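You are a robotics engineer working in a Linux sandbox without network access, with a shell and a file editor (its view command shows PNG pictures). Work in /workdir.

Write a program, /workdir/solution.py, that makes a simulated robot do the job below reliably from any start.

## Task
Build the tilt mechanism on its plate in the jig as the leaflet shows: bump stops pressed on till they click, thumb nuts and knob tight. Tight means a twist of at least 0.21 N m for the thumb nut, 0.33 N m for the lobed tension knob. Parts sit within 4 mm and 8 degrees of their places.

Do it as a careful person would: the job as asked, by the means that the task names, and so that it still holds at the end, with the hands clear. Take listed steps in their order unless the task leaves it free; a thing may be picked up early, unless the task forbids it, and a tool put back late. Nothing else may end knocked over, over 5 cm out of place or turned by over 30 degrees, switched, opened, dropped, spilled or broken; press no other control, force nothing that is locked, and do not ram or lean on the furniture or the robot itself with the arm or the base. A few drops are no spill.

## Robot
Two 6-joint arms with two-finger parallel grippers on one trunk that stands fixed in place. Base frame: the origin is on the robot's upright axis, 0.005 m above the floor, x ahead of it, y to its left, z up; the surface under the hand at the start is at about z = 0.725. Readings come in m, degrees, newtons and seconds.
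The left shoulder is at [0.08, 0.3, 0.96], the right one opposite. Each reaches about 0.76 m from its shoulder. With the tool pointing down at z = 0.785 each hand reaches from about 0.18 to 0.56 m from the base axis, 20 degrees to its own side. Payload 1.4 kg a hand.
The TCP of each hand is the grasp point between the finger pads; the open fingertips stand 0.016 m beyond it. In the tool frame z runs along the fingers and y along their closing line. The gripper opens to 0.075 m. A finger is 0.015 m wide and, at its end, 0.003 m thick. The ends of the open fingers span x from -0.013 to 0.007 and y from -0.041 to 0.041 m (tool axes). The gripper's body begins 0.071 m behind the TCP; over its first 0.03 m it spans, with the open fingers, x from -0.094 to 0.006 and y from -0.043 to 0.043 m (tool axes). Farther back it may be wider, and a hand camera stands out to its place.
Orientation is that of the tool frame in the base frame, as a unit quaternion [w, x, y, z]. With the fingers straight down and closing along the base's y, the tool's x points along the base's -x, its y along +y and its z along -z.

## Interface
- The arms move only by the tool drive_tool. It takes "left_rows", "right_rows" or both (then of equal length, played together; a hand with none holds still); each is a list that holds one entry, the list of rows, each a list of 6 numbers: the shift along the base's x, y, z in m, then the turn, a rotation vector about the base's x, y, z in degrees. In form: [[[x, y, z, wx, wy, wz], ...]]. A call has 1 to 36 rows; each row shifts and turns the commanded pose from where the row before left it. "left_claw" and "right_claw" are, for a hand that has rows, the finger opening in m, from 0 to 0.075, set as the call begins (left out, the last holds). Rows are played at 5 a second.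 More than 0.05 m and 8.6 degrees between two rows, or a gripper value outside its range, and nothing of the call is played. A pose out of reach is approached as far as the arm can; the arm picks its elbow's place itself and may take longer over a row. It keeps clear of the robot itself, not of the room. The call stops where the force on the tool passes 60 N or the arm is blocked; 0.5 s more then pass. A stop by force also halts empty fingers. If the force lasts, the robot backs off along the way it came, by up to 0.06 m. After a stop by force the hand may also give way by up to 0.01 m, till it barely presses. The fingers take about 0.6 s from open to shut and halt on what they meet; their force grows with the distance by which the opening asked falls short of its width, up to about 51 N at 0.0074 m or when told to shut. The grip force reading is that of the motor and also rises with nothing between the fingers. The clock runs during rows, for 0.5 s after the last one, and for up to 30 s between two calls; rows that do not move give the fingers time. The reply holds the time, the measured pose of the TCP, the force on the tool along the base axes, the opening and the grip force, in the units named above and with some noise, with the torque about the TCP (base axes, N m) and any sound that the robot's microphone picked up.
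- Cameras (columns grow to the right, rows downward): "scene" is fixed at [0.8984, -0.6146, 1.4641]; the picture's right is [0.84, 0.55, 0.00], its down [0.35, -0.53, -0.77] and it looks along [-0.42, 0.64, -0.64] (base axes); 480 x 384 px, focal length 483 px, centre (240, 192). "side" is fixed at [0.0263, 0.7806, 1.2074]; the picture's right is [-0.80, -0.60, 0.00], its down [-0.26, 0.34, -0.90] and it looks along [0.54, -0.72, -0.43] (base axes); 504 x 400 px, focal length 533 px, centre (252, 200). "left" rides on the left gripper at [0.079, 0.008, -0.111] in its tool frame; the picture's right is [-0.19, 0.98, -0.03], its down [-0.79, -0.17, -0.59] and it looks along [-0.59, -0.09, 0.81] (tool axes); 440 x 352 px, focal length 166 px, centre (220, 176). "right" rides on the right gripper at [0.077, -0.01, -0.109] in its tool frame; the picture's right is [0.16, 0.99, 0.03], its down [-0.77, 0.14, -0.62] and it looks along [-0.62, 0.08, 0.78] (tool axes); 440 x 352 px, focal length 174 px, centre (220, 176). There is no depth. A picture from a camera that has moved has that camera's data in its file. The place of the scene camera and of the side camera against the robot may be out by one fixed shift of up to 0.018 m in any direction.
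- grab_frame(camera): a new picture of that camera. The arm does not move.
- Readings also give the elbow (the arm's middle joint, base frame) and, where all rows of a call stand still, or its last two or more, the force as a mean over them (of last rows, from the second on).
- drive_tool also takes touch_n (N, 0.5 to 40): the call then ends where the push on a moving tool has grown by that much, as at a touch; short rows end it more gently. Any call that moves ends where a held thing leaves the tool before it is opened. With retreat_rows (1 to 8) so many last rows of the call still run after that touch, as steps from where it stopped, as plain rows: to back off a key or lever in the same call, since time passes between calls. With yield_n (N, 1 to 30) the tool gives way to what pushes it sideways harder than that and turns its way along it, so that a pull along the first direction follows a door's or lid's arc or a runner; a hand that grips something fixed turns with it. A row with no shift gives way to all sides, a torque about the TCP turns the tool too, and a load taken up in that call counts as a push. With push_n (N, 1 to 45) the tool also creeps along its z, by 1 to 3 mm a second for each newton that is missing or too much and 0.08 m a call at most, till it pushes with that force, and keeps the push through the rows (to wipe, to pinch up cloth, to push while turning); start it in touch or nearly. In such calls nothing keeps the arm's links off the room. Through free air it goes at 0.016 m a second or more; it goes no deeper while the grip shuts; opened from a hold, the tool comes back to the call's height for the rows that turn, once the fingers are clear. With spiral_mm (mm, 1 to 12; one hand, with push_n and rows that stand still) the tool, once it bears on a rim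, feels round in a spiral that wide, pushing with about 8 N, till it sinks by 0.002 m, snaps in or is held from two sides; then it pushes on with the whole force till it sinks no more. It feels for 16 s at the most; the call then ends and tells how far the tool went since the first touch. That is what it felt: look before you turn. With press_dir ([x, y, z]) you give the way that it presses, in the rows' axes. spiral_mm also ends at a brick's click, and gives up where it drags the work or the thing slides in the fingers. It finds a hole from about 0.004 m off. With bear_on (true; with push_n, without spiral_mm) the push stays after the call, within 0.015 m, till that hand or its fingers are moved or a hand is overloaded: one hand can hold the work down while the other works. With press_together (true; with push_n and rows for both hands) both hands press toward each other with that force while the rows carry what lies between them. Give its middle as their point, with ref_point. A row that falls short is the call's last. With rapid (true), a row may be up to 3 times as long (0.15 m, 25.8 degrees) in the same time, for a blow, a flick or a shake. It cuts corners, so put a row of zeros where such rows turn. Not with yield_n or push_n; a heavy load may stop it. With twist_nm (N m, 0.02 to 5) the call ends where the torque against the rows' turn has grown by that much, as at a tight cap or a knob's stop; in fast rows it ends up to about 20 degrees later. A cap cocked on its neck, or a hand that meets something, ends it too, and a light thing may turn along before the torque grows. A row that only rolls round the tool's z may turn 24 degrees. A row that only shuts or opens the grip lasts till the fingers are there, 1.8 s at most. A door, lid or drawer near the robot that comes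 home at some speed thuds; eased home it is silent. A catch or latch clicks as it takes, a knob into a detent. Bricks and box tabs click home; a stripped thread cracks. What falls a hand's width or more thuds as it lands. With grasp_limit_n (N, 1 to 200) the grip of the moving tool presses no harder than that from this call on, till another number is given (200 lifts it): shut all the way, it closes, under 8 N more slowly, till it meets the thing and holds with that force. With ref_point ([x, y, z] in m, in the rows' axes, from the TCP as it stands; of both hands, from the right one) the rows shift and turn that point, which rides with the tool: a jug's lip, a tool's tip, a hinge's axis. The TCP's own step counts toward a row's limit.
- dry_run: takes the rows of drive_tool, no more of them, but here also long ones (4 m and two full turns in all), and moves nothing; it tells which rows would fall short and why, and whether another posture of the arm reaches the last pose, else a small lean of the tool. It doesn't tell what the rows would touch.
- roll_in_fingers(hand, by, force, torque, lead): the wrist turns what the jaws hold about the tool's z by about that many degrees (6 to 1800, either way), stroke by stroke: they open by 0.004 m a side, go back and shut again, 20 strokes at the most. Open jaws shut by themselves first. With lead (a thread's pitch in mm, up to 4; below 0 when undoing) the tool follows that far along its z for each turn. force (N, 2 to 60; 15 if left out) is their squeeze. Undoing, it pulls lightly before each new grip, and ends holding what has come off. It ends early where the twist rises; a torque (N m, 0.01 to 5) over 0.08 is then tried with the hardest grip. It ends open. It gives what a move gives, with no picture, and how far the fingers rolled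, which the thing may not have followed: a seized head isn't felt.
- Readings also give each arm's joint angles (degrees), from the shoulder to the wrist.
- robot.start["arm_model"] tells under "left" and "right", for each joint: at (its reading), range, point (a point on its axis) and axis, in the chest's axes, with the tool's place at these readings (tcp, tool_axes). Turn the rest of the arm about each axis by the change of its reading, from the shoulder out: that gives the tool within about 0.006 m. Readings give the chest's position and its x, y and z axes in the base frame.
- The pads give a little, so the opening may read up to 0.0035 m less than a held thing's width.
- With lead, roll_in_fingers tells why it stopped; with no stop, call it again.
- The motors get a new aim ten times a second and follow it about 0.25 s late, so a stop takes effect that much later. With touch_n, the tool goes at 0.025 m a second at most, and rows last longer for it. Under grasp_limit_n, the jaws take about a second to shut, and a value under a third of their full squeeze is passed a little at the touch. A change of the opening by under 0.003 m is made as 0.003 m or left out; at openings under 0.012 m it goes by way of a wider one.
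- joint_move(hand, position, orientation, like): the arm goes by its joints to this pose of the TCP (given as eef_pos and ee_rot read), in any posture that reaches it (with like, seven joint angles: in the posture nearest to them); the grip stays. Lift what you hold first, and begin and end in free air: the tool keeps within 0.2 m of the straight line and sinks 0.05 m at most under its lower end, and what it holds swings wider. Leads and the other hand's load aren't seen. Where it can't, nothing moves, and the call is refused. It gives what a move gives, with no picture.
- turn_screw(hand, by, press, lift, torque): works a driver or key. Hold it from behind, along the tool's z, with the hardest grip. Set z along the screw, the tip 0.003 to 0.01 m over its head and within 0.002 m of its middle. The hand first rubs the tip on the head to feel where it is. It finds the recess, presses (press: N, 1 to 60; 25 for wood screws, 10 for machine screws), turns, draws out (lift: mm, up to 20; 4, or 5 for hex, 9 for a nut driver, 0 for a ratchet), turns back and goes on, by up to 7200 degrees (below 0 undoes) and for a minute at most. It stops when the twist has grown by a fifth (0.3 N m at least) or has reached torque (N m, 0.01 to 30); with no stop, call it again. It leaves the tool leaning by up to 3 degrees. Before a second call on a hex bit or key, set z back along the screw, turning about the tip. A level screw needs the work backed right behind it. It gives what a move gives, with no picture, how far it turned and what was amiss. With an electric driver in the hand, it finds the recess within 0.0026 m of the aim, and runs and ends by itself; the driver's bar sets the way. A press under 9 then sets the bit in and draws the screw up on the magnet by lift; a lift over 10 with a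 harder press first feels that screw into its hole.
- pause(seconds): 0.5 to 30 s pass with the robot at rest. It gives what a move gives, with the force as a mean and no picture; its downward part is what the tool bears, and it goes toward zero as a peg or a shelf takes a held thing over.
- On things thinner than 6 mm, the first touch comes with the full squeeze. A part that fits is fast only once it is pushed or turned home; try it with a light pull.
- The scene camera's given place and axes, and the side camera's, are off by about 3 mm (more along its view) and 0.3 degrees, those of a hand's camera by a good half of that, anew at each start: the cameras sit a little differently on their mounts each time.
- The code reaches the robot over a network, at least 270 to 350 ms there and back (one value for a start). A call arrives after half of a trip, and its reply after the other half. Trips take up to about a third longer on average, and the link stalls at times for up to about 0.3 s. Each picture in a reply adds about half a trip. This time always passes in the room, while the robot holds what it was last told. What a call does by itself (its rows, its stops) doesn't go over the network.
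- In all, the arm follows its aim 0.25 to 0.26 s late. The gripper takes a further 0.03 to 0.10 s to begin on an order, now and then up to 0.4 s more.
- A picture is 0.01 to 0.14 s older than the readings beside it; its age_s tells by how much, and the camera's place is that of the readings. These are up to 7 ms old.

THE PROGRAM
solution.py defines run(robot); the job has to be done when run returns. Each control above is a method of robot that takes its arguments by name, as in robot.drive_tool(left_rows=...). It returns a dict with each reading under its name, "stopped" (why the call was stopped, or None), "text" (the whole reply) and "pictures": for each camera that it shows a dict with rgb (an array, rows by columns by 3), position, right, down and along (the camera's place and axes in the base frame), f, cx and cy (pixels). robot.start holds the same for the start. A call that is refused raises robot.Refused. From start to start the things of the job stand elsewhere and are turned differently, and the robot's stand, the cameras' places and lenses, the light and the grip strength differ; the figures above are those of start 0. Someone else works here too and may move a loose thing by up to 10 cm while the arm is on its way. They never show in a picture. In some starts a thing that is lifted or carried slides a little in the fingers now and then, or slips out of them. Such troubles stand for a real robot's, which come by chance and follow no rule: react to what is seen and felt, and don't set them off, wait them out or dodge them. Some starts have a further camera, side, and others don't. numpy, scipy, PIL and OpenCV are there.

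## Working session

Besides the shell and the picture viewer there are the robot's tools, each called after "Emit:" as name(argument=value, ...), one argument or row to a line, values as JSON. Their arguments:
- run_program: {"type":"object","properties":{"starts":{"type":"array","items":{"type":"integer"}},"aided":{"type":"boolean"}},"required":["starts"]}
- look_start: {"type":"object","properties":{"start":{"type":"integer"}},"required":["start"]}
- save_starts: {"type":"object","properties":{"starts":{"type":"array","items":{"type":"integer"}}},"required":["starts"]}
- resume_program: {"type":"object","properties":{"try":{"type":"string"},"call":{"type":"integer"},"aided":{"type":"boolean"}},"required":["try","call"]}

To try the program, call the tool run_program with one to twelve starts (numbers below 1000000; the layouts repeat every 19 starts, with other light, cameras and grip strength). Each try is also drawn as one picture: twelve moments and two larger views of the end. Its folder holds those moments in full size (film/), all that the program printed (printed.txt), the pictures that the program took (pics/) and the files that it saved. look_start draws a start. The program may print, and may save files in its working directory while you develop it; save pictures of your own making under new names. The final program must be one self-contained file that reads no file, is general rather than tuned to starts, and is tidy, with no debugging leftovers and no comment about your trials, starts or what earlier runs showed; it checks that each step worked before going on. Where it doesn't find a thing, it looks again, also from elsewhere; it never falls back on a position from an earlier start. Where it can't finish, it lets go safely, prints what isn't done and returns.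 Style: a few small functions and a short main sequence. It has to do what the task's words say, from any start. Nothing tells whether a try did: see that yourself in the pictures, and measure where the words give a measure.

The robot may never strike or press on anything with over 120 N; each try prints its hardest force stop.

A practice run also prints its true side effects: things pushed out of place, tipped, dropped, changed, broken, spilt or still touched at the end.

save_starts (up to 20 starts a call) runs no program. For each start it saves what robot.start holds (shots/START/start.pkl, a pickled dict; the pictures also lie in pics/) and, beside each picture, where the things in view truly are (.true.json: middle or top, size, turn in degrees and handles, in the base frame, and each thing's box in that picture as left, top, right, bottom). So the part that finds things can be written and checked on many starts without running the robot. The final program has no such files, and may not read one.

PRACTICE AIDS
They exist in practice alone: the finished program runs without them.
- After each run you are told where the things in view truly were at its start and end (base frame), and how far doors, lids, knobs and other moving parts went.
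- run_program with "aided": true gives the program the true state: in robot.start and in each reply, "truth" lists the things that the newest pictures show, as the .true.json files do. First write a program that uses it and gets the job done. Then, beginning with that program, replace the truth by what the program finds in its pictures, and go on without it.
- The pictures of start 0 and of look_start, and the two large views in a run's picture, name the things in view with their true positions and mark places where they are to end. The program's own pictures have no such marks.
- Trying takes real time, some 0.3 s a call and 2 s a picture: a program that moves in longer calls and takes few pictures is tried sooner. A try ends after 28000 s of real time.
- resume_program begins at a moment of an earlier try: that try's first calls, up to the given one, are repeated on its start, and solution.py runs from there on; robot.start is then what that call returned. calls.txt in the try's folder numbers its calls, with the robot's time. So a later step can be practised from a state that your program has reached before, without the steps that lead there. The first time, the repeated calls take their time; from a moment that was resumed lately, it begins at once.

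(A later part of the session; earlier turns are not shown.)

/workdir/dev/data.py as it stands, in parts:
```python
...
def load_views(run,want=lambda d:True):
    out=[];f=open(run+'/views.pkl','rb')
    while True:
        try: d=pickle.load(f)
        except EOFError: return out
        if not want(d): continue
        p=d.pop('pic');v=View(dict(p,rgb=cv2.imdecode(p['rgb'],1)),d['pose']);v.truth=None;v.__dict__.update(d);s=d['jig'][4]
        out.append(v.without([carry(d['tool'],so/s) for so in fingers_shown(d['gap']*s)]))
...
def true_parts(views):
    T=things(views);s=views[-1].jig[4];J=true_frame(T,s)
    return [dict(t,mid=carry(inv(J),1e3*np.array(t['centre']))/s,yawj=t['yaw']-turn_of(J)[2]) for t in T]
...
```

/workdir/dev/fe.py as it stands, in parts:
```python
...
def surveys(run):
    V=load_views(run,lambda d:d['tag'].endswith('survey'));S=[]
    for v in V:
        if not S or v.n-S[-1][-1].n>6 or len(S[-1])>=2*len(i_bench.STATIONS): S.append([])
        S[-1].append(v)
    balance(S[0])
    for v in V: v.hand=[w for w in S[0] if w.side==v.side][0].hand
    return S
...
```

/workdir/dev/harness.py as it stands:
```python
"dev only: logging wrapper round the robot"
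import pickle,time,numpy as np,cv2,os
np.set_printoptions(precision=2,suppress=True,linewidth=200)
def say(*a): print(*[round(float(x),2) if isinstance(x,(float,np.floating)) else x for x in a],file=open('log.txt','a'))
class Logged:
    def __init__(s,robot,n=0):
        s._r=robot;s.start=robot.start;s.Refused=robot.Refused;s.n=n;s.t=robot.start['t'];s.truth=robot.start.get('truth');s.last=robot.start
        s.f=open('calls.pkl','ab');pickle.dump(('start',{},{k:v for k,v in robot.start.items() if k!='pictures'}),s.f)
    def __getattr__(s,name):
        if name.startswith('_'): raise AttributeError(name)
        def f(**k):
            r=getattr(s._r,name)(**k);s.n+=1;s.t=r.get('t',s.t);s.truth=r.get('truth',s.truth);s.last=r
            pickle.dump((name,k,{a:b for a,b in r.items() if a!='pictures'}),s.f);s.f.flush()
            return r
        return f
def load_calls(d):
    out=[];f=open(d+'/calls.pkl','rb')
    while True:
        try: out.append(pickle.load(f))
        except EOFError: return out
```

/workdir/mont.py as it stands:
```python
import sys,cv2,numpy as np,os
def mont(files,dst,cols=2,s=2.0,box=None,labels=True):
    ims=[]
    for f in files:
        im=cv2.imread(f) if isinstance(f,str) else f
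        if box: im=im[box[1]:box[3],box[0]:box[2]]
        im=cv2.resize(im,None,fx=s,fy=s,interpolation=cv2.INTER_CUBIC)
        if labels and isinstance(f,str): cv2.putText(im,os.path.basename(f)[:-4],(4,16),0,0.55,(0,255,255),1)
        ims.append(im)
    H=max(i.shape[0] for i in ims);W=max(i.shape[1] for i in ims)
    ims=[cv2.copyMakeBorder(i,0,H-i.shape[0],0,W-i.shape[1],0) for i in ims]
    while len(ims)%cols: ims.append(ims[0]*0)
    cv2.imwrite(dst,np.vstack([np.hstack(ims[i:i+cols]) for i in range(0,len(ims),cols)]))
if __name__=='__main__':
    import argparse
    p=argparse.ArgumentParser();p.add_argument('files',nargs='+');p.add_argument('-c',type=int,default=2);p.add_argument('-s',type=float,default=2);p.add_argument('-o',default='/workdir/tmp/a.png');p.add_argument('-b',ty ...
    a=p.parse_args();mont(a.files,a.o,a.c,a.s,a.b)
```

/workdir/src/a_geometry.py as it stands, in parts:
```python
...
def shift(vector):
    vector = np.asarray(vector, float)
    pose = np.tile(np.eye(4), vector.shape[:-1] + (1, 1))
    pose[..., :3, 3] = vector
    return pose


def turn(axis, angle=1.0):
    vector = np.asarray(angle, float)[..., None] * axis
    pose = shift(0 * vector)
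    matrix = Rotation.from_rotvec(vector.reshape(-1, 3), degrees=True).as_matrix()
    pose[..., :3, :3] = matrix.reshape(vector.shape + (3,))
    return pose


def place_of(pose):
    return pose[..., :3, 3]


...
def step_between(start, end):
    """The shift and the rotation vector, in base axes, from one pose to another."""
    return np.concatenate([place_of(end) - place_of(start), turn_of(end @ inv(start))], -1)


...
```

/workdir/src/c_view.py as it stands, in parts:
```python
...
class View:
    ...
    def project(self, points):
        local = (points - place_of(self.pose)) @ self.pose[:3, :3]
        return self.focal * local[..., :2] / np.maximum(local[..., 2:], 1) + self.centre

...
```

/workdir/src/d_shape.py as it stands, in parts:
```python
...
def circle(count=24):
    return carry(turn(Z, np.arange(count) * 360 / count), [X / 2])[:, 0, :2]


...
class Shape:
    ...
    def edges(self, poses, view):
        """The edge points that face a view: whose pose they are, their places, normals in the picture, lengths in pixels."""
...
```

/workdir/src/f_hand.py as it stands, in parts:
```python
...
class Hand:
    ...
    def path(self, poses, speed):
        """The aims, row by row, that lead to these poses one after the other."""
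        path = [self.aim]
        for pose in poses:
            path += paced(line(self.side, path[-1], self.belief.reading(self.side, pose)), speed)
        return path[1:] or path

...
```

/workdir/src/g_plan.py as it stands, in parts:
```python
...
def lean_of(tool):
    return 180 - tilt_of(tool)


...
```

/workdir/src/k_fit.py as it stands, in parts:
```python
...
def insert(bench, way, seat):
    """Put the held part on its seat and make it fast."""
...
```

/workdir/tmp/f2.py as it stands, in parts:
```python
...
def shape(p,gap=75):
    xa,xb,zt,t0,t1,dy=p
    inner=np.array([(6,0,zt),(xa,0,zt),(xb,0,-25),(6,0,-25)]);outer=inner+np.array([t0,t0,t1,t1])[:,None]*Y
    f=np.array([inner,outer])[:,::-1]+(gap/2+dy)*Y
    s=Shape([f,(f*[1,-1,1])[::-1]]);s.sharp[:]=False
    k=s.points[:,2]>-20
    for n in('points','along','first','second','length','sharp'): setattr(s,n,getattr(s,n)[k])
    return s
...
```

```bash
cd /workdir && cat solution.py dev/exp.py dev/data.py dev/fe.py; cat dev/sm dev/lg
```

```text
import sys;sys.path.insert(0,'/workdir/dev')
from exp import *
def run(robot):
    B=begin(robot);limit(7000)
    try:
        try:
            B.survey();checkpoint(B,'survey')
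            draw_jig_near(B)
            B.survey();checkpoint(B,'pulled')
            for i,seat in enumerate(SEATS):
                if which()>=19 and (i<7 or 12<i<16): continue
                fit(B,seat)
        except Failed: say(traceback.format_exc())
        return_jig(B);clear_hands(B)
    except BaseException: say(traceback.format_exc())
"dev only: tracing, checkpoints"
import os;os.environ['OMP_NUM_THREADS']=os.environ['OPENBLAS_NUM_THREADS']='1'
import sys,glob,time,copyreg,functools,traceback,resource;sys.path[:0]=['/workdir/src','/workdir/dev']
import importlib
MODS=[importlib.import_module(os.path.basename(f)[:-3]) for f in sorted(glob.glob('/workdir/src/*.py'))]
globals().update({k:v for k,v in vars(MODS[-1]).items() if not k.startswith('__')})
from harness import *
cv2.setNumThreads(1)
BYNAME={k.name:k for k in vars(MODS[-1]).values() if isinstance(k,Kind)}
def kind_named(n): return BYNAME[n]
copyreg.pickle(Kind,lambda k:(kind_named,(k.name,)))
G=dict(robot=None,bench=None,depth=0,stack=[])
def short(x):
    if isinstance(x,Part): return '%s%s t%.0f h%.0f s%.2f'%(x.kind.name.split()[-1],x.middle.round(1),tilt_of(x.pose),heading_of(x.pose[:3,2 if 20<tilt_of(x.pose)<160 else 0]),x.score)
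    if isinstance(x,Way): return 'Way(none)' if not x.hand else 'Way(%s c%.1f w%.0f at%s lean%.0f hd%.0f%s)'%(x.hand.side,x.cost,x.width,place_of(x.grasp).round(),lean_of(x.grasp)*-np.sign(x.grasp[2,0]+1e-9),heading_of(x.grasp[:3,1])-90,'' if x.goal is None else ' ->%s t%.0f'%(place_of(x.goal).round(),tilt_of(x.goal)))
    if isinstance(x,Seat): return 'Seat(%s %s)'%(x.kind.name,place_of(x.pose))
    if isinstance(x,Kind): return x.name
    if isinstance(x,Hand): return x.side
    if isinstance(x,np.ndarray): return '%s t%.1f'%(place_of(x).round(1),tilt_of(x)) if x.shape==(4,4) else str(x.round(2)) if x.size<8 else ''
    if isinstance(x,(float,np.floating)): return '%.2f'%x
    if isinstance(x,(tuple,list)): return '('+' '.join(map(short,x))+')' if len(x)<5 else ''
    return '' if isinstance(x,(Bench,View,Ground,Search)) else str(x)
def log(*a): say('%4d %5.0f '%(G['robot'].n,G['robot'].t)+' '*G['depth']+' '.join(map(short,a)))
def wrap(f,name,entry=True):
    @functools.wraps(f)
    def g(*a,**k):
        if entry: log('>',name,*a)
        G['depth']+=1;G['stack'].append(name)
        try: r=f(*a,**k)
        except Failed as e: log('! FAILED',name,e);raise
        finally: G['depth']-=1;G['stack'].pop()
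        if r is not None and not isinstance(r,View): log('<',name,r)
        return r
    return g
def patch(name,g):
    for m in MODS:
        if name in vars(m): setattr(m,name,g)
    globals()[name]=g
for n,f in list(vars(MODS[-1]).items()):
    if callable(f) and getattr(f,'__module__','')[:2] in('j_','k_','l_') and not isinstance(f,type) and type(f).__name__=='function' and n not in('centred','in_lane','offset_from','run','pecks','is_down','arc_path','neighbours','feel_hold','find_under','press_till_click'): patch(n,wrap(f,n))
for n in('plan','locate','feel_hold','find_under'): patch(n,wrap(globals()[n],n,False))
Bench.confirms=wrap(Bench.confirms,'confirms')
_feel=feel_hold
def feel_hold(B,h,*a,**k):
    b=h.hold;_feel(B,h,*a,**k);log('hold moved',step_between(b,h.hold).round(1))
patch('feel_hold',feel_hold)
_fit=fit
def fit(B,seat):
    _fit(B,seat);s,p=settle(seat.kind,seat.pose,[G['view']],LEANING);log('FITTED',seat,'seen',s,step_between(seat.pose,p).round(1))
    checkpoint(B,'s%d'%[x is seat for x in SEATS].index(True))
patch('fit',fit)
_look=Hand.look
def look(h,*a,**k):
    v=G['view']=_look(h,*a,**k);B=G['bench']
    pickle.dump(dict(n=h.robot.n,side=h.side,pose=v.pose,tool=h.pose,gap=h.gap,agree=v.agree,jig=h.belief.mean[:5].copy(),tag='/'.join(G['stack']),miss=v.miss,t=h.robot.t,
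                     truth=h.robot.last.get('truth'),pic=dict(f=v.focal,cx=v.centre[0]+.5,cy=v.centre[1]+.5,rgb=cv2.imencode('.png',v.pixels)[1]),part=h.part and h.part.kind.name,hold=h.hold,parts=[(p.kind.name,p.pose,p.fitted) for p in B.parts] if B else []),open('views.pkl','ab'))
    if 'survey' not in G['stack']: log('look',v.agree,v.miss)
    return v
Hand.look=look
_follow=Hand.follow
def follow(h,path,lead=0,gap=None,**k):
    goal=h.belief.tool(h.side,path[-1]);who=sys._getframe(1)
    name=who.f_code.co_name+('%g/%g'%(who.f_locals['force'],who.f_locals['radius']) if who.f_code.co_name=='press' else '')
    try: return _follow(h,path,lead,gap,**k)
    finally:
        if 'survey' not in G['stack'] or h.reply['stopped']:
            log(h.side[0],name,'%dr'%len(path),place_of(h.pose).round(1),'err',step_between(goal,h.pose).round(1),'F',h.read('force').round(),'gap %.1f'%h.gap,
                *(['Tz %.2f'%h.read('ft_torque')[2]] if {'tighten','start_thread'}&set(G['stack']) else []),
                *(['part',h.pose@h.hold] if h.part else []),k or '',(h.reply['stopped'] or '')[:150],*[l for l in h.reply['text'].split('\n') if not l.startswith(('left','right','stops so','t:','chest','truth','stopped'))])
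Hand.follow=follow
_survey=wrap(Bench.survey,'survey')
def survey(B,*a):
    _survey(B,*a);log('jig',B.belief.mean[:5])
    for p in B.parts:
        if not p.fitted: log('  found',p)
Bench.survey=survey
def which(): return int(os.getcwd().split('start')[-1])
def checkpoint(B,tag,**more):
    r=G['robot']
    for h in B.hands: h.robot=None;h.outlines={}
    pickle.dump((B,r.n,more),open('ck_%s.pkl'%tag,'wb'))
    for h in B.hands: h.robot=r
    log('== checkpoint',tag,'cpu %.0f rss %d'%(time.process_time(),resource.getrusage(resource.RUSAGE_SELF).ru_maxrss/1000))
def begin(robot,ck=None):
    n=0
    if ck: B,n,more=pickle.load(open('/workdir/runs/'+ck+'.pkl','rb'))
    G['robot']=r=Logged(robot,n)
    if ck:
        for h in B.hands: h.robot=r
    else: B=Bench(r)
    G['bench']=B
    return B
class TimeUp(BaseException): pass
def limit(seconds):
    t0=os.path.getmtime('calls.pkl');f=Hand.follow
    def stop(*a,**k):
        if os.path.getmtime('calls.pkl')-t0>seconds: raise TimeUp()
        return take_(*a,**k)
    take_=Hand.take;Hand.take=stop
import os;os.environ['OMP_NUM_THREADS']=os.environ['OPENBLAS_NUM_THREADS']='1'
import sys,glob,pickle;sys.path[:0]=['/workdir/src','/workdir/dev','/workdir']
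from h_find import *
from harness import load_calls
from mont import mont
import util
np.set_printoptions(precision=2,suppress=True,linewidth=200)
KINDS=EASIEST_FIRST;BYNAME={k.name:k for k in KINDS};COUNT={k:sum(s.kind is k for s in SEATS) for k in KINDS}
def load_views(run,want=lambda d:True):
    out=[];f=open(run+'/views.pkl','rb')
    while True:
        try: d=pickle.load(f)
        except EOFError: return out
        if not want(d): continue
        p=d.pop('pic');v=View(dict(p,rgb=cv2.imdecode(p['rgb'],1)),d['pose']);v.truth=None;v.__dict__.update(d);s=d['jig'][4]
        out.append(v.without([carry(d['tool'],so/s) for so in fingers_shown(d['gap']*s)]))
def things(views):
    "distinct true things seen in these views, latest first"
    out=[]
    for v in views[::-1]:
        for t in v.truth or []:
            if not any(t['name']==o['name'] and norm(np.subtract(t['centre'],o['centre']))<.012 for o in out): out.append(t)
    return out
LEVER_MID=np.array([29,353.3,19.5])
def true_frame(T,s):
    N={t['name']:t for t in T};lv=N['height lever rod'];c=1e3*np.array(lv['centre']);yaw=(lv['yaw']+90+90)%180-90
    if 'thrust disc' in N:
        y=heading_of(c-1e3*np.array(N['thrust disc']['centre']))-heading_of(LEVER_MID-[92,-235,0])
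        if abs(y-yaw)<1.2: yaw=y
    return shift(c)@turn(Z,yaw)@shift(-LEVER_MID*s)
def true_parts(views):
    T=things(views);s=views[-1].jig[4];J=true_frame(T,s)
    return [dict(t,mid=carry(inv(J),1e3*np.array(t['centre']))/s,yawj=t['yaw']-turn_of(J)[2]) for t in T]
def crop(v,p,half=30,K=4,flip=True,marks=()):
    c=v.project(np.asarray(p,float));M=np.float32([[K,0,(half-c[0])*K],[0,K,(half-c[1])*K]])
    im=cv2.warpAffine(np.uint8(v.rgb[...,::-1]),M,(2*half*K,)*2,flags=cv2.INTER_CUBIC)
    for pts,col in marks:
        for q in (v.project(pts)-c+half)*K: cv2.circle(im,tuple((q*8).round().astype(int)),4,col,-1,cv2.LINE_AA,3)
    return im[::-1,::-1].copy() if flip else im
def label(im,t): cv2.putText(im,str(t),(2,11),0,.4,(0,0,0),3);cv2.putText(im,str(t),(2,11),0,.4,(0,255,255));return im
def balance(V):
    for side in('left','right'):
        P=plan_points(np.arange(-230,-150,10.),np.arange(-400,400,10.),TABLE).reshape(-1,3)
        w=np.median(np.concatenate([sample(v.rgb,v.project(P))[v.shows(v.project(P))&(v.depth(P)>30)] for v in V if v.side==side]),0)
        for v in V:
            if v.side==side: v.hand=type('H',(),dict(white=w))
    return V
STARTS=[0,3,4,5,7,8,9,10,13,14,16,18]
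"finder evaluation on saved surveys: fe.py RUNGLOB"
import sys;sys.path.insert(0,'/workdir/dev')
from data import *
import h_find,i_bench,time
from multiprocessing import Pool
def surveys(run):
    V=load_views(run,lambda d:d['tag'].endswith('survey'));S=[]
    for v in V:
        if not S or v.n-S[-1][-1].n>6 or len(S[-1])>=2*len(i_bench.STATIONS): S.append([])
        S[-1].append(v)
    balance(S[0])
    for v in V: v.hand=[w for w in S[0] if w.side==v.side][0].hand
    return S
def bench_for(V,first):
    B=object.__new__(i_bench.Bench);B.belief=Belief();B.parts=[];B.ghosts=[];B.belief.mean[:5]=first[-1].jig;B.home=B.belief.to_base(np.eye(4));B.belief.mean[:5]=V[-1].jig
    for n,p,f in getattr(V[-1],'parts',[]):
        if f: q=Part(BYNAME[n],p);q.fitted=True;B.parts.append(q)
    return B
def one(run):
    S=surveys(run);out=[]
    for V in S[:int(os.environ.get('N',2))]:
        B=bench_for(V,S[0]);T=true_parts(V) if V[0].truth else None;weak=[]
        def confirms(p): weak.append(p);return False
        B.confirms=confirms;t=time.process_time();B.search(V);o=[]
        for k in KINDS:
            got=[p for p in B.parts if p.kind is k and not p.fitted];tr=[x for x in T or [] if x['name']==k.name]
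            ok=lambda p:'' if not T else '+' if any(norm(p.middle-x['mid'])<(14 if k in(LEVER,COVER) else 9) for x in tr) else '-' if len(tr)==COUNT[k] else '?'
            w=['%d%s%st%d'%(100*p.score,ok(p),str(p.middle[:2].round().astype(int).tolist()).replace(' ',''),tilt_of(p.pose)) for p in weak if p.kind is k]
            if B.missing(k) or '-' in map(ok,got) or os.environ.get('ALL'): o.append(k.name.split()[-1]+':'+','.join('%d%s'%(100*p.score,ok(p).strip('+')) for p in got)+('|%d:'%B.missing(k)+' '.join(w))*(B.missing(k)>0))
            o+=['MISS %s%s t%d'%(k.name,x['mid'].round(),x['tilt']) for x in tr if not any(norm(p.middle-x['mid'])<(14 if k in(LEVER,COVER) else 9) for p in B.parts+weak if p.kind is k)]
        out.append('%s@%d %ds '%(run[5:],V[-1].n,time.process_time()-t)+'; '.join(o))
        pickle.dump([[(p.kind.name,p.pose,p.score) for p in L] for L in(B.parts,weak)],open(run+'/fe_%d.pkl'%V[-1].n,'wb'))
    return out
if __name__=='__main__':
    for out in Pool(2).imap(one,sorted(r for g in sys.argv[1:] for r in glob.glob('runs/'+g))): print('\n'.join(out))
#!/usr/bin/env python3
"summary of runs: sm 013 [starts]"
import sys,glob,re
for d in sorted(glob.glob(f'/workdir/runs/{sys.argv[1]}_*'),key=lambda d:int(re.findall(r'start(\d+)',d)[0])):
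    if sys.argv[2:] and re.findall(r'start(\d+)',d)[0] not in sys.argv[2:]: continue
    o=[];last=None;L=open(d+'/log.txt').read().strip().split('\n')
    for l in L:
        w=l.split()
        if 'checkpoint' in l and w[0].isdigit(): o.append(f'{w[4]}@{w[0]}');cpu=' '.join(w[5:])
        elif 'FAILED' in l and (w[0],w[5:])!=last: o.append(f'[{w[0]} '+' '.join(w[6:])+']');last=w[0],w[5:]
        elif '> survey' in l: o.append('S')
        elif '> set_aside' in l: o.append('a')
        elif 'Way(none)' in l and o[-1:]!=['NONE']: o.append('NONE')
        elif 'left the tool' in l: o.append(f'SLIP@{w[0]}')
        elif 'thud' in l or 'crack' in l: o.append(f'{w[-1].upper()}@{w[0]}')
    print(d.split('/')[-1],' '.join(o),'|',cpu,'|',L[-1][:100],'\n')
#!/bin/bash
# lg run from to : compact log
awk -v a=$2 -v b=$3 '$1>=a && $1<=b' /workdir/runs/$1/log.txt | grep -v -E "> feel_hold|in_lane|checkp${4:+|$4}" | sed -E 's/ +/ /g; s/\[ /[/g; s/-0\. /0 /g; s/([0-9])\. /\1 /g; s/\.\]/]/g; s/ \]/]/g' | cut -c1-${W:-190}
```

View /workdir/tmp/a.png

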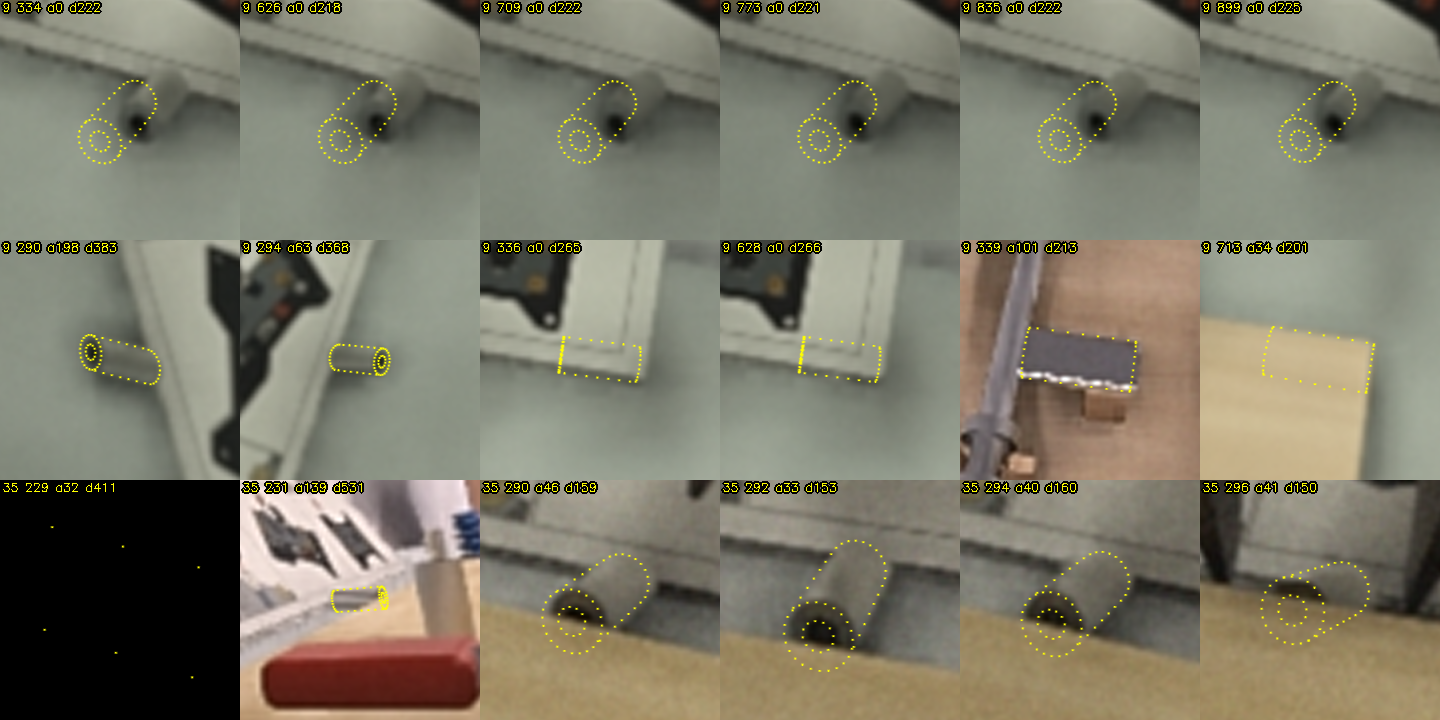

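```bash
cd /workdir && cat tmp/sl2.py; cat dev/om.py dev/cu.py dev/cr dev/harness.py; dev/sm 015; df -h /workdir | tail -1; du -sh runs
```

```text
import sys;sys.path.insert(0,'/workdir/dev')
from data import *
ims=[]
def show(run,ns,mid,hd):
    for v in load_views('runs/'+run,lambda d:d['n'] in ns):
        p=shift(mid)@turn(Z,hd)@ON_SIDE@shift(-SLEEVE.middle)
        ims.append(label(crop(v,mid,30,4,marks=[(SLEEVE.shape.edges(p[None],v)[1],(0,255,255))]),f'{run[9:]} {v.n} a{v.agree} d{norm(place_of(v.pose)-mid):.0f}'))
show('015_start9',(334,626,709,773,835,899),[341.5,-94.4,-5],7)
show('015_start9',(290,294),[341.5,-94.4,-5],7)
show('015_start9',(336,628),[401.4,-279.7,-5],105)
show('015_start9',(339,),[-12.5,347.2,7.3],90)
show('015_start9',(713,),[162.3,-384.3,7],88)
show('015_start35',(229,231,290,292,294,296),[206,-2,-5],-5)
mont(ims,'tmp/a.png',6,1)
"om.py RUN:k ... : plan mosaic of the k-th survey with the parts that were found after it"
import sys;sys.path.insert(0,'/workdir/dev')
from fe import *
def mosaic(V,px=.9):
    xs,ys=np.arange(400,-300,-px),np.arange(560,-560,-px);P=plan_points(xs,ys,0);P[...,2]=BARE.floor(P)+4
    best=np.full(P.shape[:2],1e9);im=np.zeros(P.shape,np.uint8)
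    for v in V:
        q=v.project(P);d=np.where(v.shows(q)&(v.depth(P)>40),norm(P-place_of(v.pose),axis=-1),2e9);m=d<best;best[m]=d[m];im[m]=sample(v.pixels,q[m])[...,::-1]
    return im,lambda p:(int((560-p[1])/px),int((400-p[0])/px))
if __name__=='__main__':
    ims=[]
    for a in sys.argv[1:]:
        run,k=a.split(':');run='/workdir/runs/'+run;V=surveys(run)[int(k)];im,at=mosaic(V,float(os.environ.get('PX',1.2)))
        nx=load_views(run,lambda d:V[-1].n<d['n']<V[-1].n+12)
        for n,p,f in (nx[0].parts if nx else []):
            m=Part(BYNAME[n],p).middle;cv2.circle(im,at(m),16,(0,255,0) if f else (255,0,255),1);cv2.putText(im,n.split()[-1][:3],np.add(at(m),(14,-10)),0,.35,(0,0,200))
        ims.append(label(im,a))
    mont(ims,'/workdir/tmp/a.png',min(2,len(ims)),1)
"cu.py RUN:k:x,y,z[:half] ... : nearest survey views of a point"
import sys;sys.path.insert(0,'/workdir/dev')
from fe import *
ims=[];N=int(os.environ.get('N',5))
for a in sys.argv[1:]:
    run,k,p,*h=a.split(':');V=surveys('/workdir/runs/'+run)[int(k)];p=np.array(eval(p),float);h=int(h[0]) if h else 30
    W=best_views(V,p,BARE,N)
    for v in (W+W[-1:]*N)[:N]: ims.append(label(crop(v,p,h,120//h),'%s %d d%.0f'%(run[4:],v.n,norm(place_of(v.pose)-p))))
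mont(ims,'/workdir/tmp/a.png',N,1)
#!/usr/bin/env python3
"cr RUN x,y,z half K n1 n2 ... : crops round a jig point (or 'h' = held part / tool tip), with model marks if M=1"
import sys;sys.path.insert(0,'/workdir/dev')
from data import *
run,p,half,K=sys.argv[1:5];ns=[]
for a in sys.argv[5:]:
    ns+=list(range(int(a.split('-')[0]),int(a.split('-')[-1])+1))
V=load_views('/workdir/runs/'+run,lambda d:d['n'] in ns);ims=[]
for v in V:
    P=carry(v.tool,[0,0,14]) if p=='h' else np.array(eval(p),float)
    marks=[]
    if os.environ.get('M'):
        for n,pose,fit in v.parts: marks.append((BYNAME[n].shape.edges(pose[None],v)[1],(0,255,0) if fit else (0,255,255)))
        marks.append((JIG_OUTLINE[0],(255,0,255)))
    ims.append(label(crop(v,P,int(half),int(K),marks=marks),'%d %s'%(v.n,v.tag.split('/')[-1])))
mont(ims,'/workdir/tmp/a.png',min(len(ims),max(1,1500//(2*int(half)*int(K)))),1)
"dev only: logging wrapper round the robot"
import pickle,time,numpy as np,cv2,os
np.set_printoptions(precision=2,suppress=True,linewidth=200)
def say(*a): print(*[round(float(x),2) if isinstance(x,(float,np.floating)) else x for x in a],file=open('log.txt','a'))
class Logged:
    def __init__(s,robot,n=0):
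        s._r=robot;s.start=robot.start;s.Refused=robot.Refused;s.n=n;s.t=robot.start['t'];s.truth=robot.start.get('truth');s.last=robot.start
        s.f=open('calls.pkl','ab');pickle.dump(('start',{},{k:v for k,v in robot.start.items() if k!='pictures'}),s.f)
    def __getattr__(s,name):
        if name.startswith('_'): raise AttributeError(name)
        def f(**k):
            r=getattr(s._r,name)(**k);s.n+=1;s.t=r.get('t',s.t);s.truth=r.get('truth',s.truth);s.last=r
            pickle.dump((name,k,{a:b for a,b in r.items() if a!='pictures'}),s.f);s.f.flush()
            return r
        return f
def load_calls(d):
    out=[];f=open(d+'/calls.pkl','rb')
    while True:
        try: out.append(pickle.load(f))
        except EOFError: return out
015_start1 S survey@58 a a a a a S pulled@224 [227 bump stop is not where it was] S [310 bump stop is not where it was] S [481 bump stop does not go on] [559 bump stop does not click] [562 bump stop is not where it was] S NONE [640 bump stop is not where it was] S [732 bump stop is not where it was] S [824 bump stop is not where it was] [827 bump stop is not where it was] [827 bump stop could not be fitted] | cpu 65 rss 319 |  849  1994  r cross 17r [-270.5 -469.5  201.2] err [ 1.1  0.7 -0.8 -0.1  0.2  0.2] F [-0.  1. -3.] g 

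015_start2 S survey@56 a a a a S pulled@211 s0@235 s1@261 s2@284 s3@313 s4@334 s5@356 s6@376 s7@398 s8@421 s9@442 s10@465 s11@493 a s12@592 s13@677 s14@769 s15@892 s16@914 s17@938 a s18@1035 | cpu 116 rss 318 | 1055  2761  l cross 16r [-221.6  357.8  185.4] err [-23.3  -2.3  -5.3   5.8   2.8  -1.2] F [-1. -2.  

015_start5 S survey@54 a a a a S pulled@208 s0@242 s1@273 s2@298 a s3@337 s4@358 s5@380 s6@404 s7@428 s8@464 s9@485 s10@543 s11@573 s12@647 s13@724 s14@821 s15@968 s16@997 s17@1035 a [1175 tension knob does not go on] [1304 tension knob does not go on] [1439 tension knob does not go on] [1581 tension knob does not go on] | cpu 112 rss 312 | exp.TimeUp 

015_start9 S survey@62 S a a a a a a S pulled@339 s0@371 s1@394 s2@416 s3@440 s4@464 s5@487 s6@509 s7@533 s8@556 [559 spacer sleeve lies otherwise than thought] [561 spacer sleeve lies otherwise than thought] [563 spacer sleeve lies otherwise than thought] [565 spacer sleeve lies otherwise than thought] [567 spacer sleeve lies otherwise than thought] [569 spacer sleeve lies otherwise than thought] [571 spacer sleeve is not where it was] S s9@654 S [715 spacer sleeve lies otherwise than thought] [717 spacer sleeve is not where it was] S S [841 spacer sleeve lies otherwise than thought] [843 spacer sleeve is not where it was] S S [969 spacer sleeve could not be fitted] | cpu 147 rss 351 |  997  2058  r cross 26r [-288.1 -378.2  204.7] err [-4.2 -0.2  0.4  0.   0.1  0.3] F [ 1. -1.  0.] g 

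015_start12 S survey@57 a a a a a a a S pulled@262 s0@314 s1@367 s2@417 s3@441 s4@465 s5@489 s6@510 s7@532 s8@557 s9@588 a s10@641 s11@671 s12@750 s13@833 s14@926 s15@1068 s16@1093 s17@1117 a s18@1230 | cpu 124 rss 323 | 1249  3316  l cross 19r [-230.8  435.   203. ] err [ 3.  -5.8 -1.   0.1  0.1 -0.4] F [2. 1. 0.] gap  

015_start13 S survey@62 S a a a a S pulled@272 s0@309 s1@331 s2@354 s3@376 s4@399 s5@420 s6@442 s7@465 a s8@507 s9@549 [552 spacer sleeve is not where it was] S a s10@648 s11@678 s12@750 s13@907 s14@991 s15@1125 s16@1149 s17@1194 NONE S NONE S S NONE S S NONE [1710 tension knob could not be fitted] | cpu 154 rss 343 | 1730  3869  r cross 16r [-254.7 -350.4  197.8] err [-0.8 -1.8  1.4 -0.6 -0.2 -0.2] F [ 5. -2.  2.] g 

015_start33 S survey@54 a a a a S pulled@198 s7@222 s8@245 s9@266 s10@287 s11@315 s12@407 s16@429 s17@469 s18@540 | cpu 69 rss 315 |  556  1410  l cross 16r [-169.6  480.6  197.6] err [ 1.6 -0.3  0.9 -0.3 -0.2 -0. ] F [ 2.  1. -1.] g 

015_start34 S survey@57 a a S pulled@175 s7@198 s8@222 s9@243 s10@264 s11@292 a s12@388 s16@413 s17@457 s18@533 | cpu 80 rss 321 |  557  1374  l cross 15r [-277.5  408.9  196.2] err [ 1.7 -3.5 -0.7  0.3 -0.3  0. ] F [ 1. -0. -1.] g 

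015_start35 S survey@70 S a a a a a [229 spacer sleeve lies otherwise than thought] [231 spacer sleeve is not where it was] S [290 spacer sleeve lies otherwise than thought] [292 spacer sleeve lies otherwise than thought] a S pulled@383 s7@417 s8@439 s9@460 s10@482 s11@510 s12@583 s16@625 s17@660 s18@737 | cpu 159 rss 319 |  757  1876  r cross 27r [-236.6 -352.5  202.9] err [ 3.2 -0.6  1.3 -0.1 -0.2  0.4] F [ 2. -0. -0.] g 

015_start36 S survey@57 a a a a a a S pulled@245 s7@269 a s8@316 s9@340 s10@365 s11@393 s12@461 s16@484 s17@543 s18@630 | cpu 117 rss 339 |  647  1552  r cross 17r [-214.  -382.7  196.4] err [ 3.6 -1.4 -0.3 -0.1 -0.4  0.1] F [ 2. -1.  0.] g 

/dev/vda        252G  3.7G   78G   5% /
2.1G	runs
```

```bash
cd /workdir && ls -la runs/*/views.pkl | awk '{print $5/1e6, $9}' | tr '\n' ';'; echo; ls runs/*/fe_*.pkl | wc -l; grep -A3 "> confirms sleeve" runs/015_start9/log.txt | grep -E "confirms sleeve|< locate" | cut -c1-170 | head -40
```

```text
0.04991 runs/010_start0/views.pkl;0.052258 runs/010_start10/views.pkl;0.053046 runs/010_start13/views.pkl;0.053044 runs/010_start14/views.pkl;0.051477 runs/010_start16/views.pkl;0.05226 runs/010_start18/views.pkl;0.052257 runs/010_start3/views.pkl;0.052262 runs/010_start4/views.pkl;0.052258 runs/010_start5/views.pkl;0.05226 runs/010_start7/views.pkl;0.052263 runs/010_start8/views.pkl;0.050693 runs/010_start9/views.pkl;0.439733 runs/011_start0/views.pkl;0.327276 runs/011_start1/views.pkl;0.338611 runs/011_start10/views.pkl;0.51129 runs/011_start18/views.pkl;0.36663 runs/011_start4/views.pkl;0.218578 runs/011_start5/views.pkl;0.350101 runs/011_start7/views.pkl;17.722 runs/013_start0/views.pkl;32.502 runs/013_start10/views.pkl;42.4141 runs/013_start18/views.pkl;33.4801 runs/013_start21/views.pkl;31.2751 runs/013_start25/views.pkl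;25.9921 runs/013_start27/views.pkl;41.6069 runs/013_start3/views.pkl;73.1912 runs/013_start30/views.pkl;34.1995 runs/013_start4/views.pkl;28.7761 runs/013_start7/views.pkl;0.01702 runs/014_start7/views.pkl;67.962 runs/015_start1/views.pkl;59.04 runs/015_start12/views.pkl;112.202 runs/015_start13/views.pkl;56.8872 runs/015_start2/views.pkl;36.9477 runs/015_start33/views.pkl;32.5739 runs/015_start34/views.pkl;54.2726 runs/015_start35/views.pkl;39.9088 runs/015_start36/views.pkl;64.5564 runs/015_start5/views.pkl;82.9131 runs/015_start9/views.pkl;
20
```

```bash
cd /workdir && grep -n -E "confirms" -A1 runs/015_start9/log.txt | grep -v "^--" | cut -c1-170 | sed -n 1,60p; cat runs/015_start9/printed.txt | tail -5
```

```text
2:  54    85  > confirms  sleeve[203.9 -67.9  -5.6] t89 h1 s0.41
3-  56   114   < locate (0.36 [200.8 -54.2  -4.8] t90.8)
4:  56   114  < confirms False
5:  56   114  > confirms  sleeve[  39.2 -387.8    8.1] t86 h95 s0.36
6-  58   118   < locate (0.33 [  35.2 -396.4    7.1] t90.0)
7:  58   118  < confirms False
8:  58   118  > confirms  sleeve[-127.8    3.    -3.7] t89 h89 s0.32
9-  60   122   < locate (0.26 [-121.6   -8.8   -5. ] t90.1)
10:  60   122  < confirms False
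11:  60   122  > confirms  sleeve[ 162.3 -387.     7.5] t88 h98 s0.32
12-  62   126   < locate (0.26 [ 151.  -397.9    7.1] t90.1)
13:  62   126  < confirms False
14-  62   126 jig [520.09 -56.36 751.91   2.12   0.93]
37: 115   210    > confirms  sleeve[203.3 -67.8  -5. ] t89 h0 s0.42
38- 118   242     < locate (0.35 [201.8 -53.7  -4.9] t90.1)
39: 118   242    < confirms False
40: 118   242    > confirms  sleeve[  41.1 -387.4    7.7] t87 h96 s0.38
41- 120   246     < locate (0.38 [  38.7 -395.1    7.1] t90.5)
42: 120   246    < confirms False
43: 120   246    > confirms  sleeve[ 239.9 -258.8   -4.1] t87 h100 s0.37
44- 122   249     < locate (0.34 [ 245.  -276.6   -4.5] t90.2)
45: 122   249    < confirms False
46: 122   249    > confirms  sleeve[ 160.8 -386.9    7.5] t88 h97 s0.33
47- 124   251     < locate (0.20 [ 152.8 -397.7    7.1] t90.8)
48: 124   251    < confirms False
49- 124   251   jig [520.64 -56.31 751.88   2.1    0.93]
284: 329   641  > confirms  bush[ -94.8 -381.7   11.1] t2 h66 s0.45
285- 332   672   < locate (0.54 [ -95.6 -381.1    0.1] t0.7)
286: 332   672  < confirms True
287: 332   672  > confirms  sleeve[341.7 -94.2  -4.9] t89 h7 s0.46
288- 334   679   < locate (0.34 [ 340.2 -101.    -4.8] t89.4)
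289: 334   679  < confirms False
290: 334   679  > confirms  sleeve[ 401.4 -279.7   -4. ] t87 h105 s0.40
291- 336   682   < locate (0.34 [ 409.6 -297.3   -4.6] t90.4)
292: 336   682  < confirms False
293: 336   682  > confirms  sleeve[ -9.6 349.5   7.1] t89 h93 s0.40
294- 339   689   < locate (0.46 [-12.4 332.2   7.1] t89.3)
295: 339   689  < confirms True
296- 339   689 jig [403.55   1.86 747.7   -5.33   0.93]
734: 624  1298   > confirms  sleeve[340.9 -89.9  -5.8] t91 h27 s0.47
735- 626  1320    < locate (0.21 [338.6 -98.8  -5. ] t90.0)
736: 626  1320   < confirms False
737: 626  1320   > confirms  sleeve[ 401.3 -279.4   -3.9] t86 h107 s0.34
738- 628  1323    < locate (0.32 [ 409.1 -296.8   -4.6] t90.4)
739: 628  1323   < confirms False
740: 628  1323   > confirms  sleeve[ -78.2 -104.9    8. ] t94 h90 s0.31
741- 631  1332    < locate (0.27 [ -56.4 -105.    11.3] t90.4)
742: 631  1332   < confirms False
743- 631  1332  jig [402.77   2.22 746.88  -5.21   0.93]
792: 707  1466   > confirms  sleeve[341.5 -94.4  -4.7] t89 h9 s0.46
793- 709  1487    < locate (0.19 [ 338.8 -102.7   -5. ] t89.1)
794: 709  1487   < confirms False
795: 709  1487   > confirms  sleeve[ 401.3 -279.8   -3.7] t87 h106 s0.38
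796- 711  1490    < locate (0.32 [ 409.1 -296.7   -4.7] t90.3)
797: 711  1490   < confirms False
798: 711  1490   > confirms  sleeve[ 171.8 -389.6    6.9] t89 h89 s0.31
799- 713  1493    < locate (0.43 [ 161.9 -399.3    7.1] t91.0)
800: 713  1493   < confirms True
801- 713  1493  jig [402.81   2.08 746.73  -5.23   0.93]
830: 770  1593   > confirms  sleeve[341.3 -94.6  -4.5] t88 h6 s0.48
```

```bash
cd /workdir && cat > tmp/sl3.py <<'E'
import sys;sys.path.insert(0,'/workdir/dev')
from fe import *
S=surveys('runs/015_start9')
for k in (0,2):
  for t in true_parts(S[k]):
    if 'sleeve' in t['name']: print(k,t['mid'],t['tilt'],t['yawj'],t['centre'])
ims=[]
def show(run,ns,mid,hd):
    for v in load_views('runs/'+run,lambda d:d['n'] in ns):
        p=shift(mid)@turn(Z,hd)@ON_SIDE@shift(-SLEEVE.middle)
        print(v.n,v.side,v.agree,v.miss,place_of(v.tool),lean_of(v.tool),[ (t['centre']) for t in v.truth if 'sleeve' in t['name']])
        im=np.uint8(v.rgb[...,::-1]).copy();im=cv2.resize(im,None,fx=1.5,fy=1.5,interpolation=cv2.INTER_CUBIC)
        for pts,col in ((SLEEVE.shape.edges(p[None],v)[1],(0,255,255)),(JIG_OUTLINE[0],(255,0,255))):
            for q in (v.project(pts)+.5)*1.5-.5: cv2.circle(im,tuple((q*8).clip(-9000,9000).round().astype(int)),4,col,-1,cv2.LINE_AA,3)
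        ims.append(im[::-1,::-1].copy())
show('015_start9',(56,),[203.9,-67.9,-5],1)
show('015_start9',(334,),[341.5,-94.4,-5],7)
mont(ims,'tmp/a.png',2,1)
E
python3 tmp/sl3.py
```

```text
0 [ 97.2  300.61  16.27] 0 -2.3980997445121943 [0.593, 0.25, 0.761]
0 [156.08 309.02  16.27] 0 164.6019002554878 [0.647, 0.262, 0.761]
0 [204.9  -65.71  -4.15] 90 -90.3980997445122 [0.719, -0.082, 0.742]
0 [160.29 195.46  16.27] 0 -45.398099744512194 [0.659, 0.157, 0.761]
2 [ 96.21 300.7   16.28] 0 -3.131231700501857 [0.508, 0.294, 0.761]
2 [156.07 309.08  16.28] 0 164.86876829949813 [0.564, 0.299, 0.761]
2 [342.97 -91.62  -4.15] 90 -83.13123170050186 [0.719, -0.082, 0.742]
2 [160.64 196.3   16.28] 0 -45.13123170050186 [0.563, 0.194, 0.761]
56 right 69 [-6.87  4.48 -5.67 -0.12  0.86  0.16] [151.56 -77.04  57.97] 39.307437894678884 [[0.593, 0.25, 0.761], [0.647, 0.262, 0.761], [0.719, -0.082, 0.742], [0.659, 0.157, 0.761]]
334 right 0 [ 0.  0.  0.  0. -0. -0.] [ 294.99 -113.11   70.49] 40.06027946032361 [[0.508, 0.294, 0.761], [0.564, 0.299, 0.761], [0.719, -0.082, 0.742], [0.563, 0.194, 0.761]]
```

View /workdir/tmp/a.png

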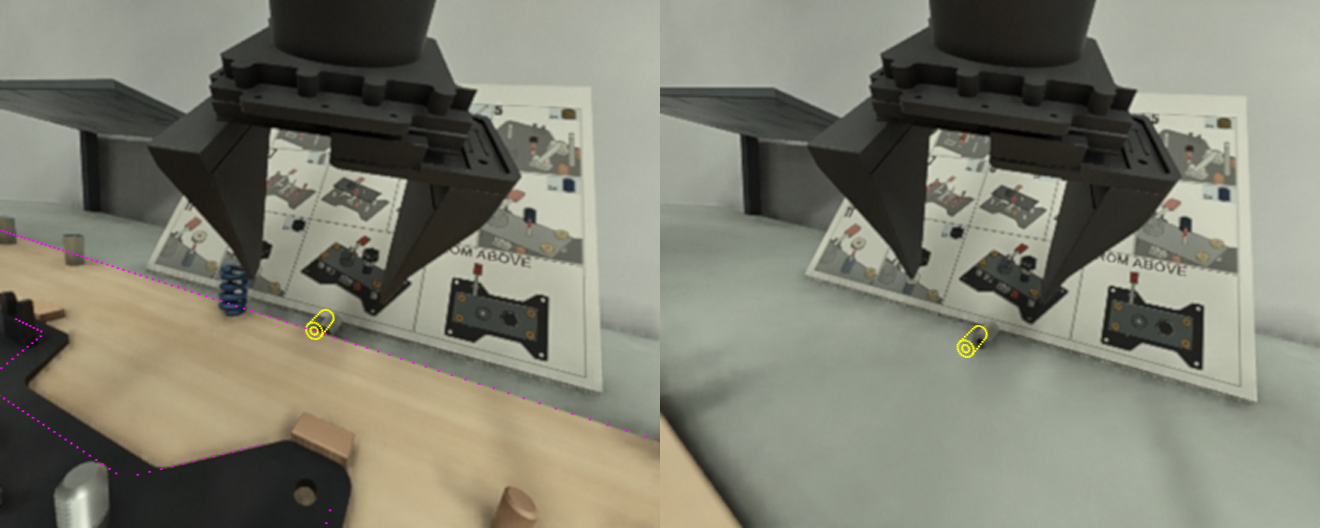

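```bash
cd /workdir && cat > tmp/sl4.py <<'E'
import sys;sys.path.insert(0,'/workdir/dev')
from data import *
C=load_calls('runs/015_start9')
for n in (54,55,56,57,58,332,333,334,335):
    name,k,r=C[n]
    print(n,name,round(r['t'],2),r.get('right_eef_pos'),r.get('right_joint angles'),r.get('right_force'),r.get('stopped'),len(k.get('right_rows',[[]])[0]))
    if n in(55,333): print(np.array(k['right_rows'][0])[-6:]*[1e3,1e3,1e3,1,1,1]); print(r['text'][:1500] if n==55 else '')
E
python3 tmp/sl4.py
```

```text
Traceback (most recent call last):
  File "/workdir/tmp/sl4.py", line 6, in <module>
    print(n,name,round(r['t'],2),r.get('right_eef_pos'),r.get('right_joint angles'),r.get('right_force'),r.get('stopped'),len(k.get('right_rows',[[]])[0]))
                       ~^^^^^
KeyError: 't'
```

```bash
cd /workdir && sed -i "s/round(r\['t'\],2)/r.get('t'),r['text'][:300] if name=='grab_frame' else ''/" tmp/sl4.py && python3 tmp/sl4.py | cut -c1-420
```

```text
54 grab_frame None taken None None None None 0
55 drive_tool 113.7  [0.6742, -0.0892, 0.8241] [18.6, 66.3, 0.0, 46.9, 21.8, 89.6, 4.5] [11.3, 2.8, -0.1] None 11
[[34.45 12.51 -6.33  0.86 -6.22  3.85]
 [33.19 12.8  -6.33  0.58 -6.32  3.73]
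 [31.59 12.97 -6.34  0.32 -6.42  3.58]
 [29.72 13.01 -6.35  0.08 -6.53  3.4 ]
 [18.62  8.62 -4.24 -0.07 -4.41  2.14]
 [ 8.93  4.28 -2.12 -0.07 -2.22  1.03]]
t: 113.7
left_eef_pos: [0.2555, 0.4328, 0.9376]
left_ee_rot: [-0.033, -0.24, 0.97, 0.019]
left_force: [0.3, 0.3, 0.6]
left_ft_torque: [0.01, -0.02, 0.02]
left_gripper_width: 0.0749
left_grip_force: 0.2
left_joint angles: [-31.3, 5.3, 0.0, 109.4, 68.2, 93.2, -3.3]
left_elbow: [0.0979, 0.3229, 1.2231]
right_eef_pos: [0.6742, -0.0892, 0.8241]
right_ee_rot: [0.375, -0.114, 0.917, 0.079]
right_force: [11.3, 2.8, -0.1]
right_ft_torque: [-0.03, 0.11, 0.06]
right_gripper_width: 0.0749
right_grip_force: 0.0
right_joint angles: [18.6, 66.3, 0.0, 46.9, 21.8, 89.6, 4.5]
right_elbow: [0.308, -0.217, 1.066]
right joints allow a turn about the tool's z of: [110.0, -120.0]
chest position: [0.0001, -0.0001, 0.96]
chest axes: [[1.0, 0.0, 0.0], [0.0, 1.0, 0.0], [0.0, 0.0, 1.0]]
56 grab_frame None taken None None None None 0
57 drive_tool 117.5  [0.5764, -0.3903, 0.8281] [-10.1, 49.2, 0.0, 70.3, 35.6, 90.3, 3.7] [0.3, 0.7, 0.7] None 11
58 grab_frame None taken None None None None 0
332 grab_frame None taken None None None None 0
333 drive_tool 678.9  [0.6731, -0.0905, 0.83] [18.4, 65.2, 0.0, 47.8, 21.8, 89.5, 4.3] [-5.4, -1.5, 0.7] None 14
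[[31.52 24.42  0.76  0.74 -5.07  2.23]
 [29.22 27.14  0.77  0.95 -5.12  2.27]
 [26.57 29.75  0.78  1.18 -5.18  2.32]
 [23.5  32.24  0.8   1.42 -5.24  2.38]
 [13.71 22.81  0.54  1.09 -3.54  1.62]
 [ 6.25 11.75  0.27  0.59 -1.78  0.82]]

334 grab_frame None taken None None None None 0
335 drive_tool 681.9  [0.6728, -0.2605, 0.8215] [3.3, 56.0, 0.0, 67.2, 12.2, 89.7, 3.8] [3.9, 0.4, -0.2] None 7
```

```bash
cd /workdir && cat > tmp/sl5.py <<'E'
import sys;sys.path.insert(0,'/workdir/dev')
from data import *
V=load_views('runs/015_start9',lambda d:d['side']=='right' and (d['n']<64 or 300<d['n']<345))
ref=inv(V[3].tool)@V[3].pose
for v in V: print(v.n,v.tag.split('/')[-1],v.agree,'seat',step_between(ref,inv(v.tool)@v.pose).round(1),'miss',v.miss.round(1),'lean %.0f'%lean_of(v.tool),place_of(v.tool).round())
E
python3 tmp/sl5.py | cut -c1-200
```

```text
30 survey 106 seat [-0.1  0.6 -0.3 -0.   0.   0.1] miss [  9.1 -17.5   8.4   1.2   3.1   2.5] lean 18 [-242. -266.  149.]
32 survey 81 seat [-0.2  0.5 -0.1 -0.2  0.1  0.1] miss [-0.8  2.7 -3.9  0.2  0.7  0.1] lean 14 [-203. -426.  141.]
34 survey 109 seat [-0.3  0.1 -0.4 -0.1 -0.  -0.1] miss [ 1.2 -5.4  1.   0.   0.6  0. ] lean 30 [  19. -399.  148.]
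36 survey 116 seat [ 0.  0.  0. -0. -0. -0.] miss [ 0.2 -1.3  0.4  0.1  0.2 -0.2] lean 40 [ 108. -395.  148.]
38 survey 87 seat [ 1.   0.6 -0.2 -0.1  0.1  0.2] miss [ 1.1  1.1 -1.   0.1  0.2  0.2] lean 15 [ -16. -384.  142.]
40 survey 155 seat [-0.   0.6  0.1 -0.2  0.1  0.1] miss [-0.8  0.  -0.1 -0.4  0.2  0. ] lean 0 [ -14. -264.  146.]
42 survey 167 seat [-0.1  0.9 -0.2 -0.2  0.   0. ] miss [ 1.4  0.5 -1.2 -0.3  0.3 -0.1] lean 14 [ -5. -90. 139.]
44 survey 125 seat [-0.6  0.4 -0.2 -0.1  0.  -0. ] miss [-0.6  2.  -0.6  0.   0.3  0.3] lean 30 [  73. -218.  147.]
46 survey 170 seat [-0.6  0.4 -0.7 -0.3 -0.1 -0. ] miss [ 1.2  0.2 -1.6 -0.1  0.2 -0.2] lean 29 [ 83. -54. 142.]
48 survey 194 seat [-0.6  0.1 -0.1 -0.3 -0.2  0. ] miss [-1.4 -0.4 -1.  -0.1  0.1  0.1] lean 0 [-47. -46. 145.]
50 survey 98 seat [ 0.9 -0.  -0.1 -0.1 -0.2 -0. ] miss [ 0.9 -1.2  0.3 -0.   0.1 -0. ] lean 15 [-261.  -80.  144.]
52 survey 100 seat [-0.1  0.4  0.  -0.2 -0.1  0.1] miss [-0.5 -0.1  0.5  0.1 -0.   0.3] lean 15 [-222. -123.  146.]
54 survey 134 seat [-0.3  0.4  0.1 -0.2 -0.1  0.1] miss [-0.  -0.2  0.3  0.  -0.   0.2] lean 15 [-179. -168.  145.]
56 confirms 69 seat [ 0.6 -0.4  0.5 -0.2  0.1  0. ] miss [-6.9  4.5 -5.7 -0.1  0.9  0.2] lean 39 [152. -77.  58.]
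58 confirms 55 seat [ 0.3  0.5 -0.1 -0.2 -0.1  0. ] miss [ 2.1  0.8  0.4 -0.  -0.1  0.2] lean 20 [  22. -381.   80.]
60 confirms 97 seat [-0.1 -0.1 -0.2 -0.2  0.1 -0. ] miss [ 0.5 -2.   0.2  0.   0.   0.1] lean 0 [-144.  -11.   62.]
62 confirms 29 seat [ 0.   0.4 -0.1 -0.1 -0.1  0. ] miss [ 0.8  3.1 -0.8  0.   0.1  0.4] lean 40 [ 141. -375.   79.]
302 survey 177 seat [ 0.3  0.3  0.  -0.2 -0.1 -0. ] miss [ 0.8  0.  -0.3 -0.  -0.   0.1] lean 15 [ -50. -223.  165.]
332 confirms 134 seat [ 0.4  0.1  0.3 -0.2 -0.1  0.1] miss [-0.8 -0.3 -0.2 -0.1 -0.1 -0.2] lean 20 [-115. -380.   83.]
334 confirms 0 seat [-0.1  0.1  0.2 -0.3 -0.   0.1] miss [ 0.  0.  0.  0. -0. -0.] lean 40 [ 295. -113.   70.]
336 confirms 0 seat [ 0.1 -0.4  0.2 -0.1  0.   0. ] miss [ 0.  0.  0.  0.  0. -0.] lean 40 [ 301. -290.   64.]
```

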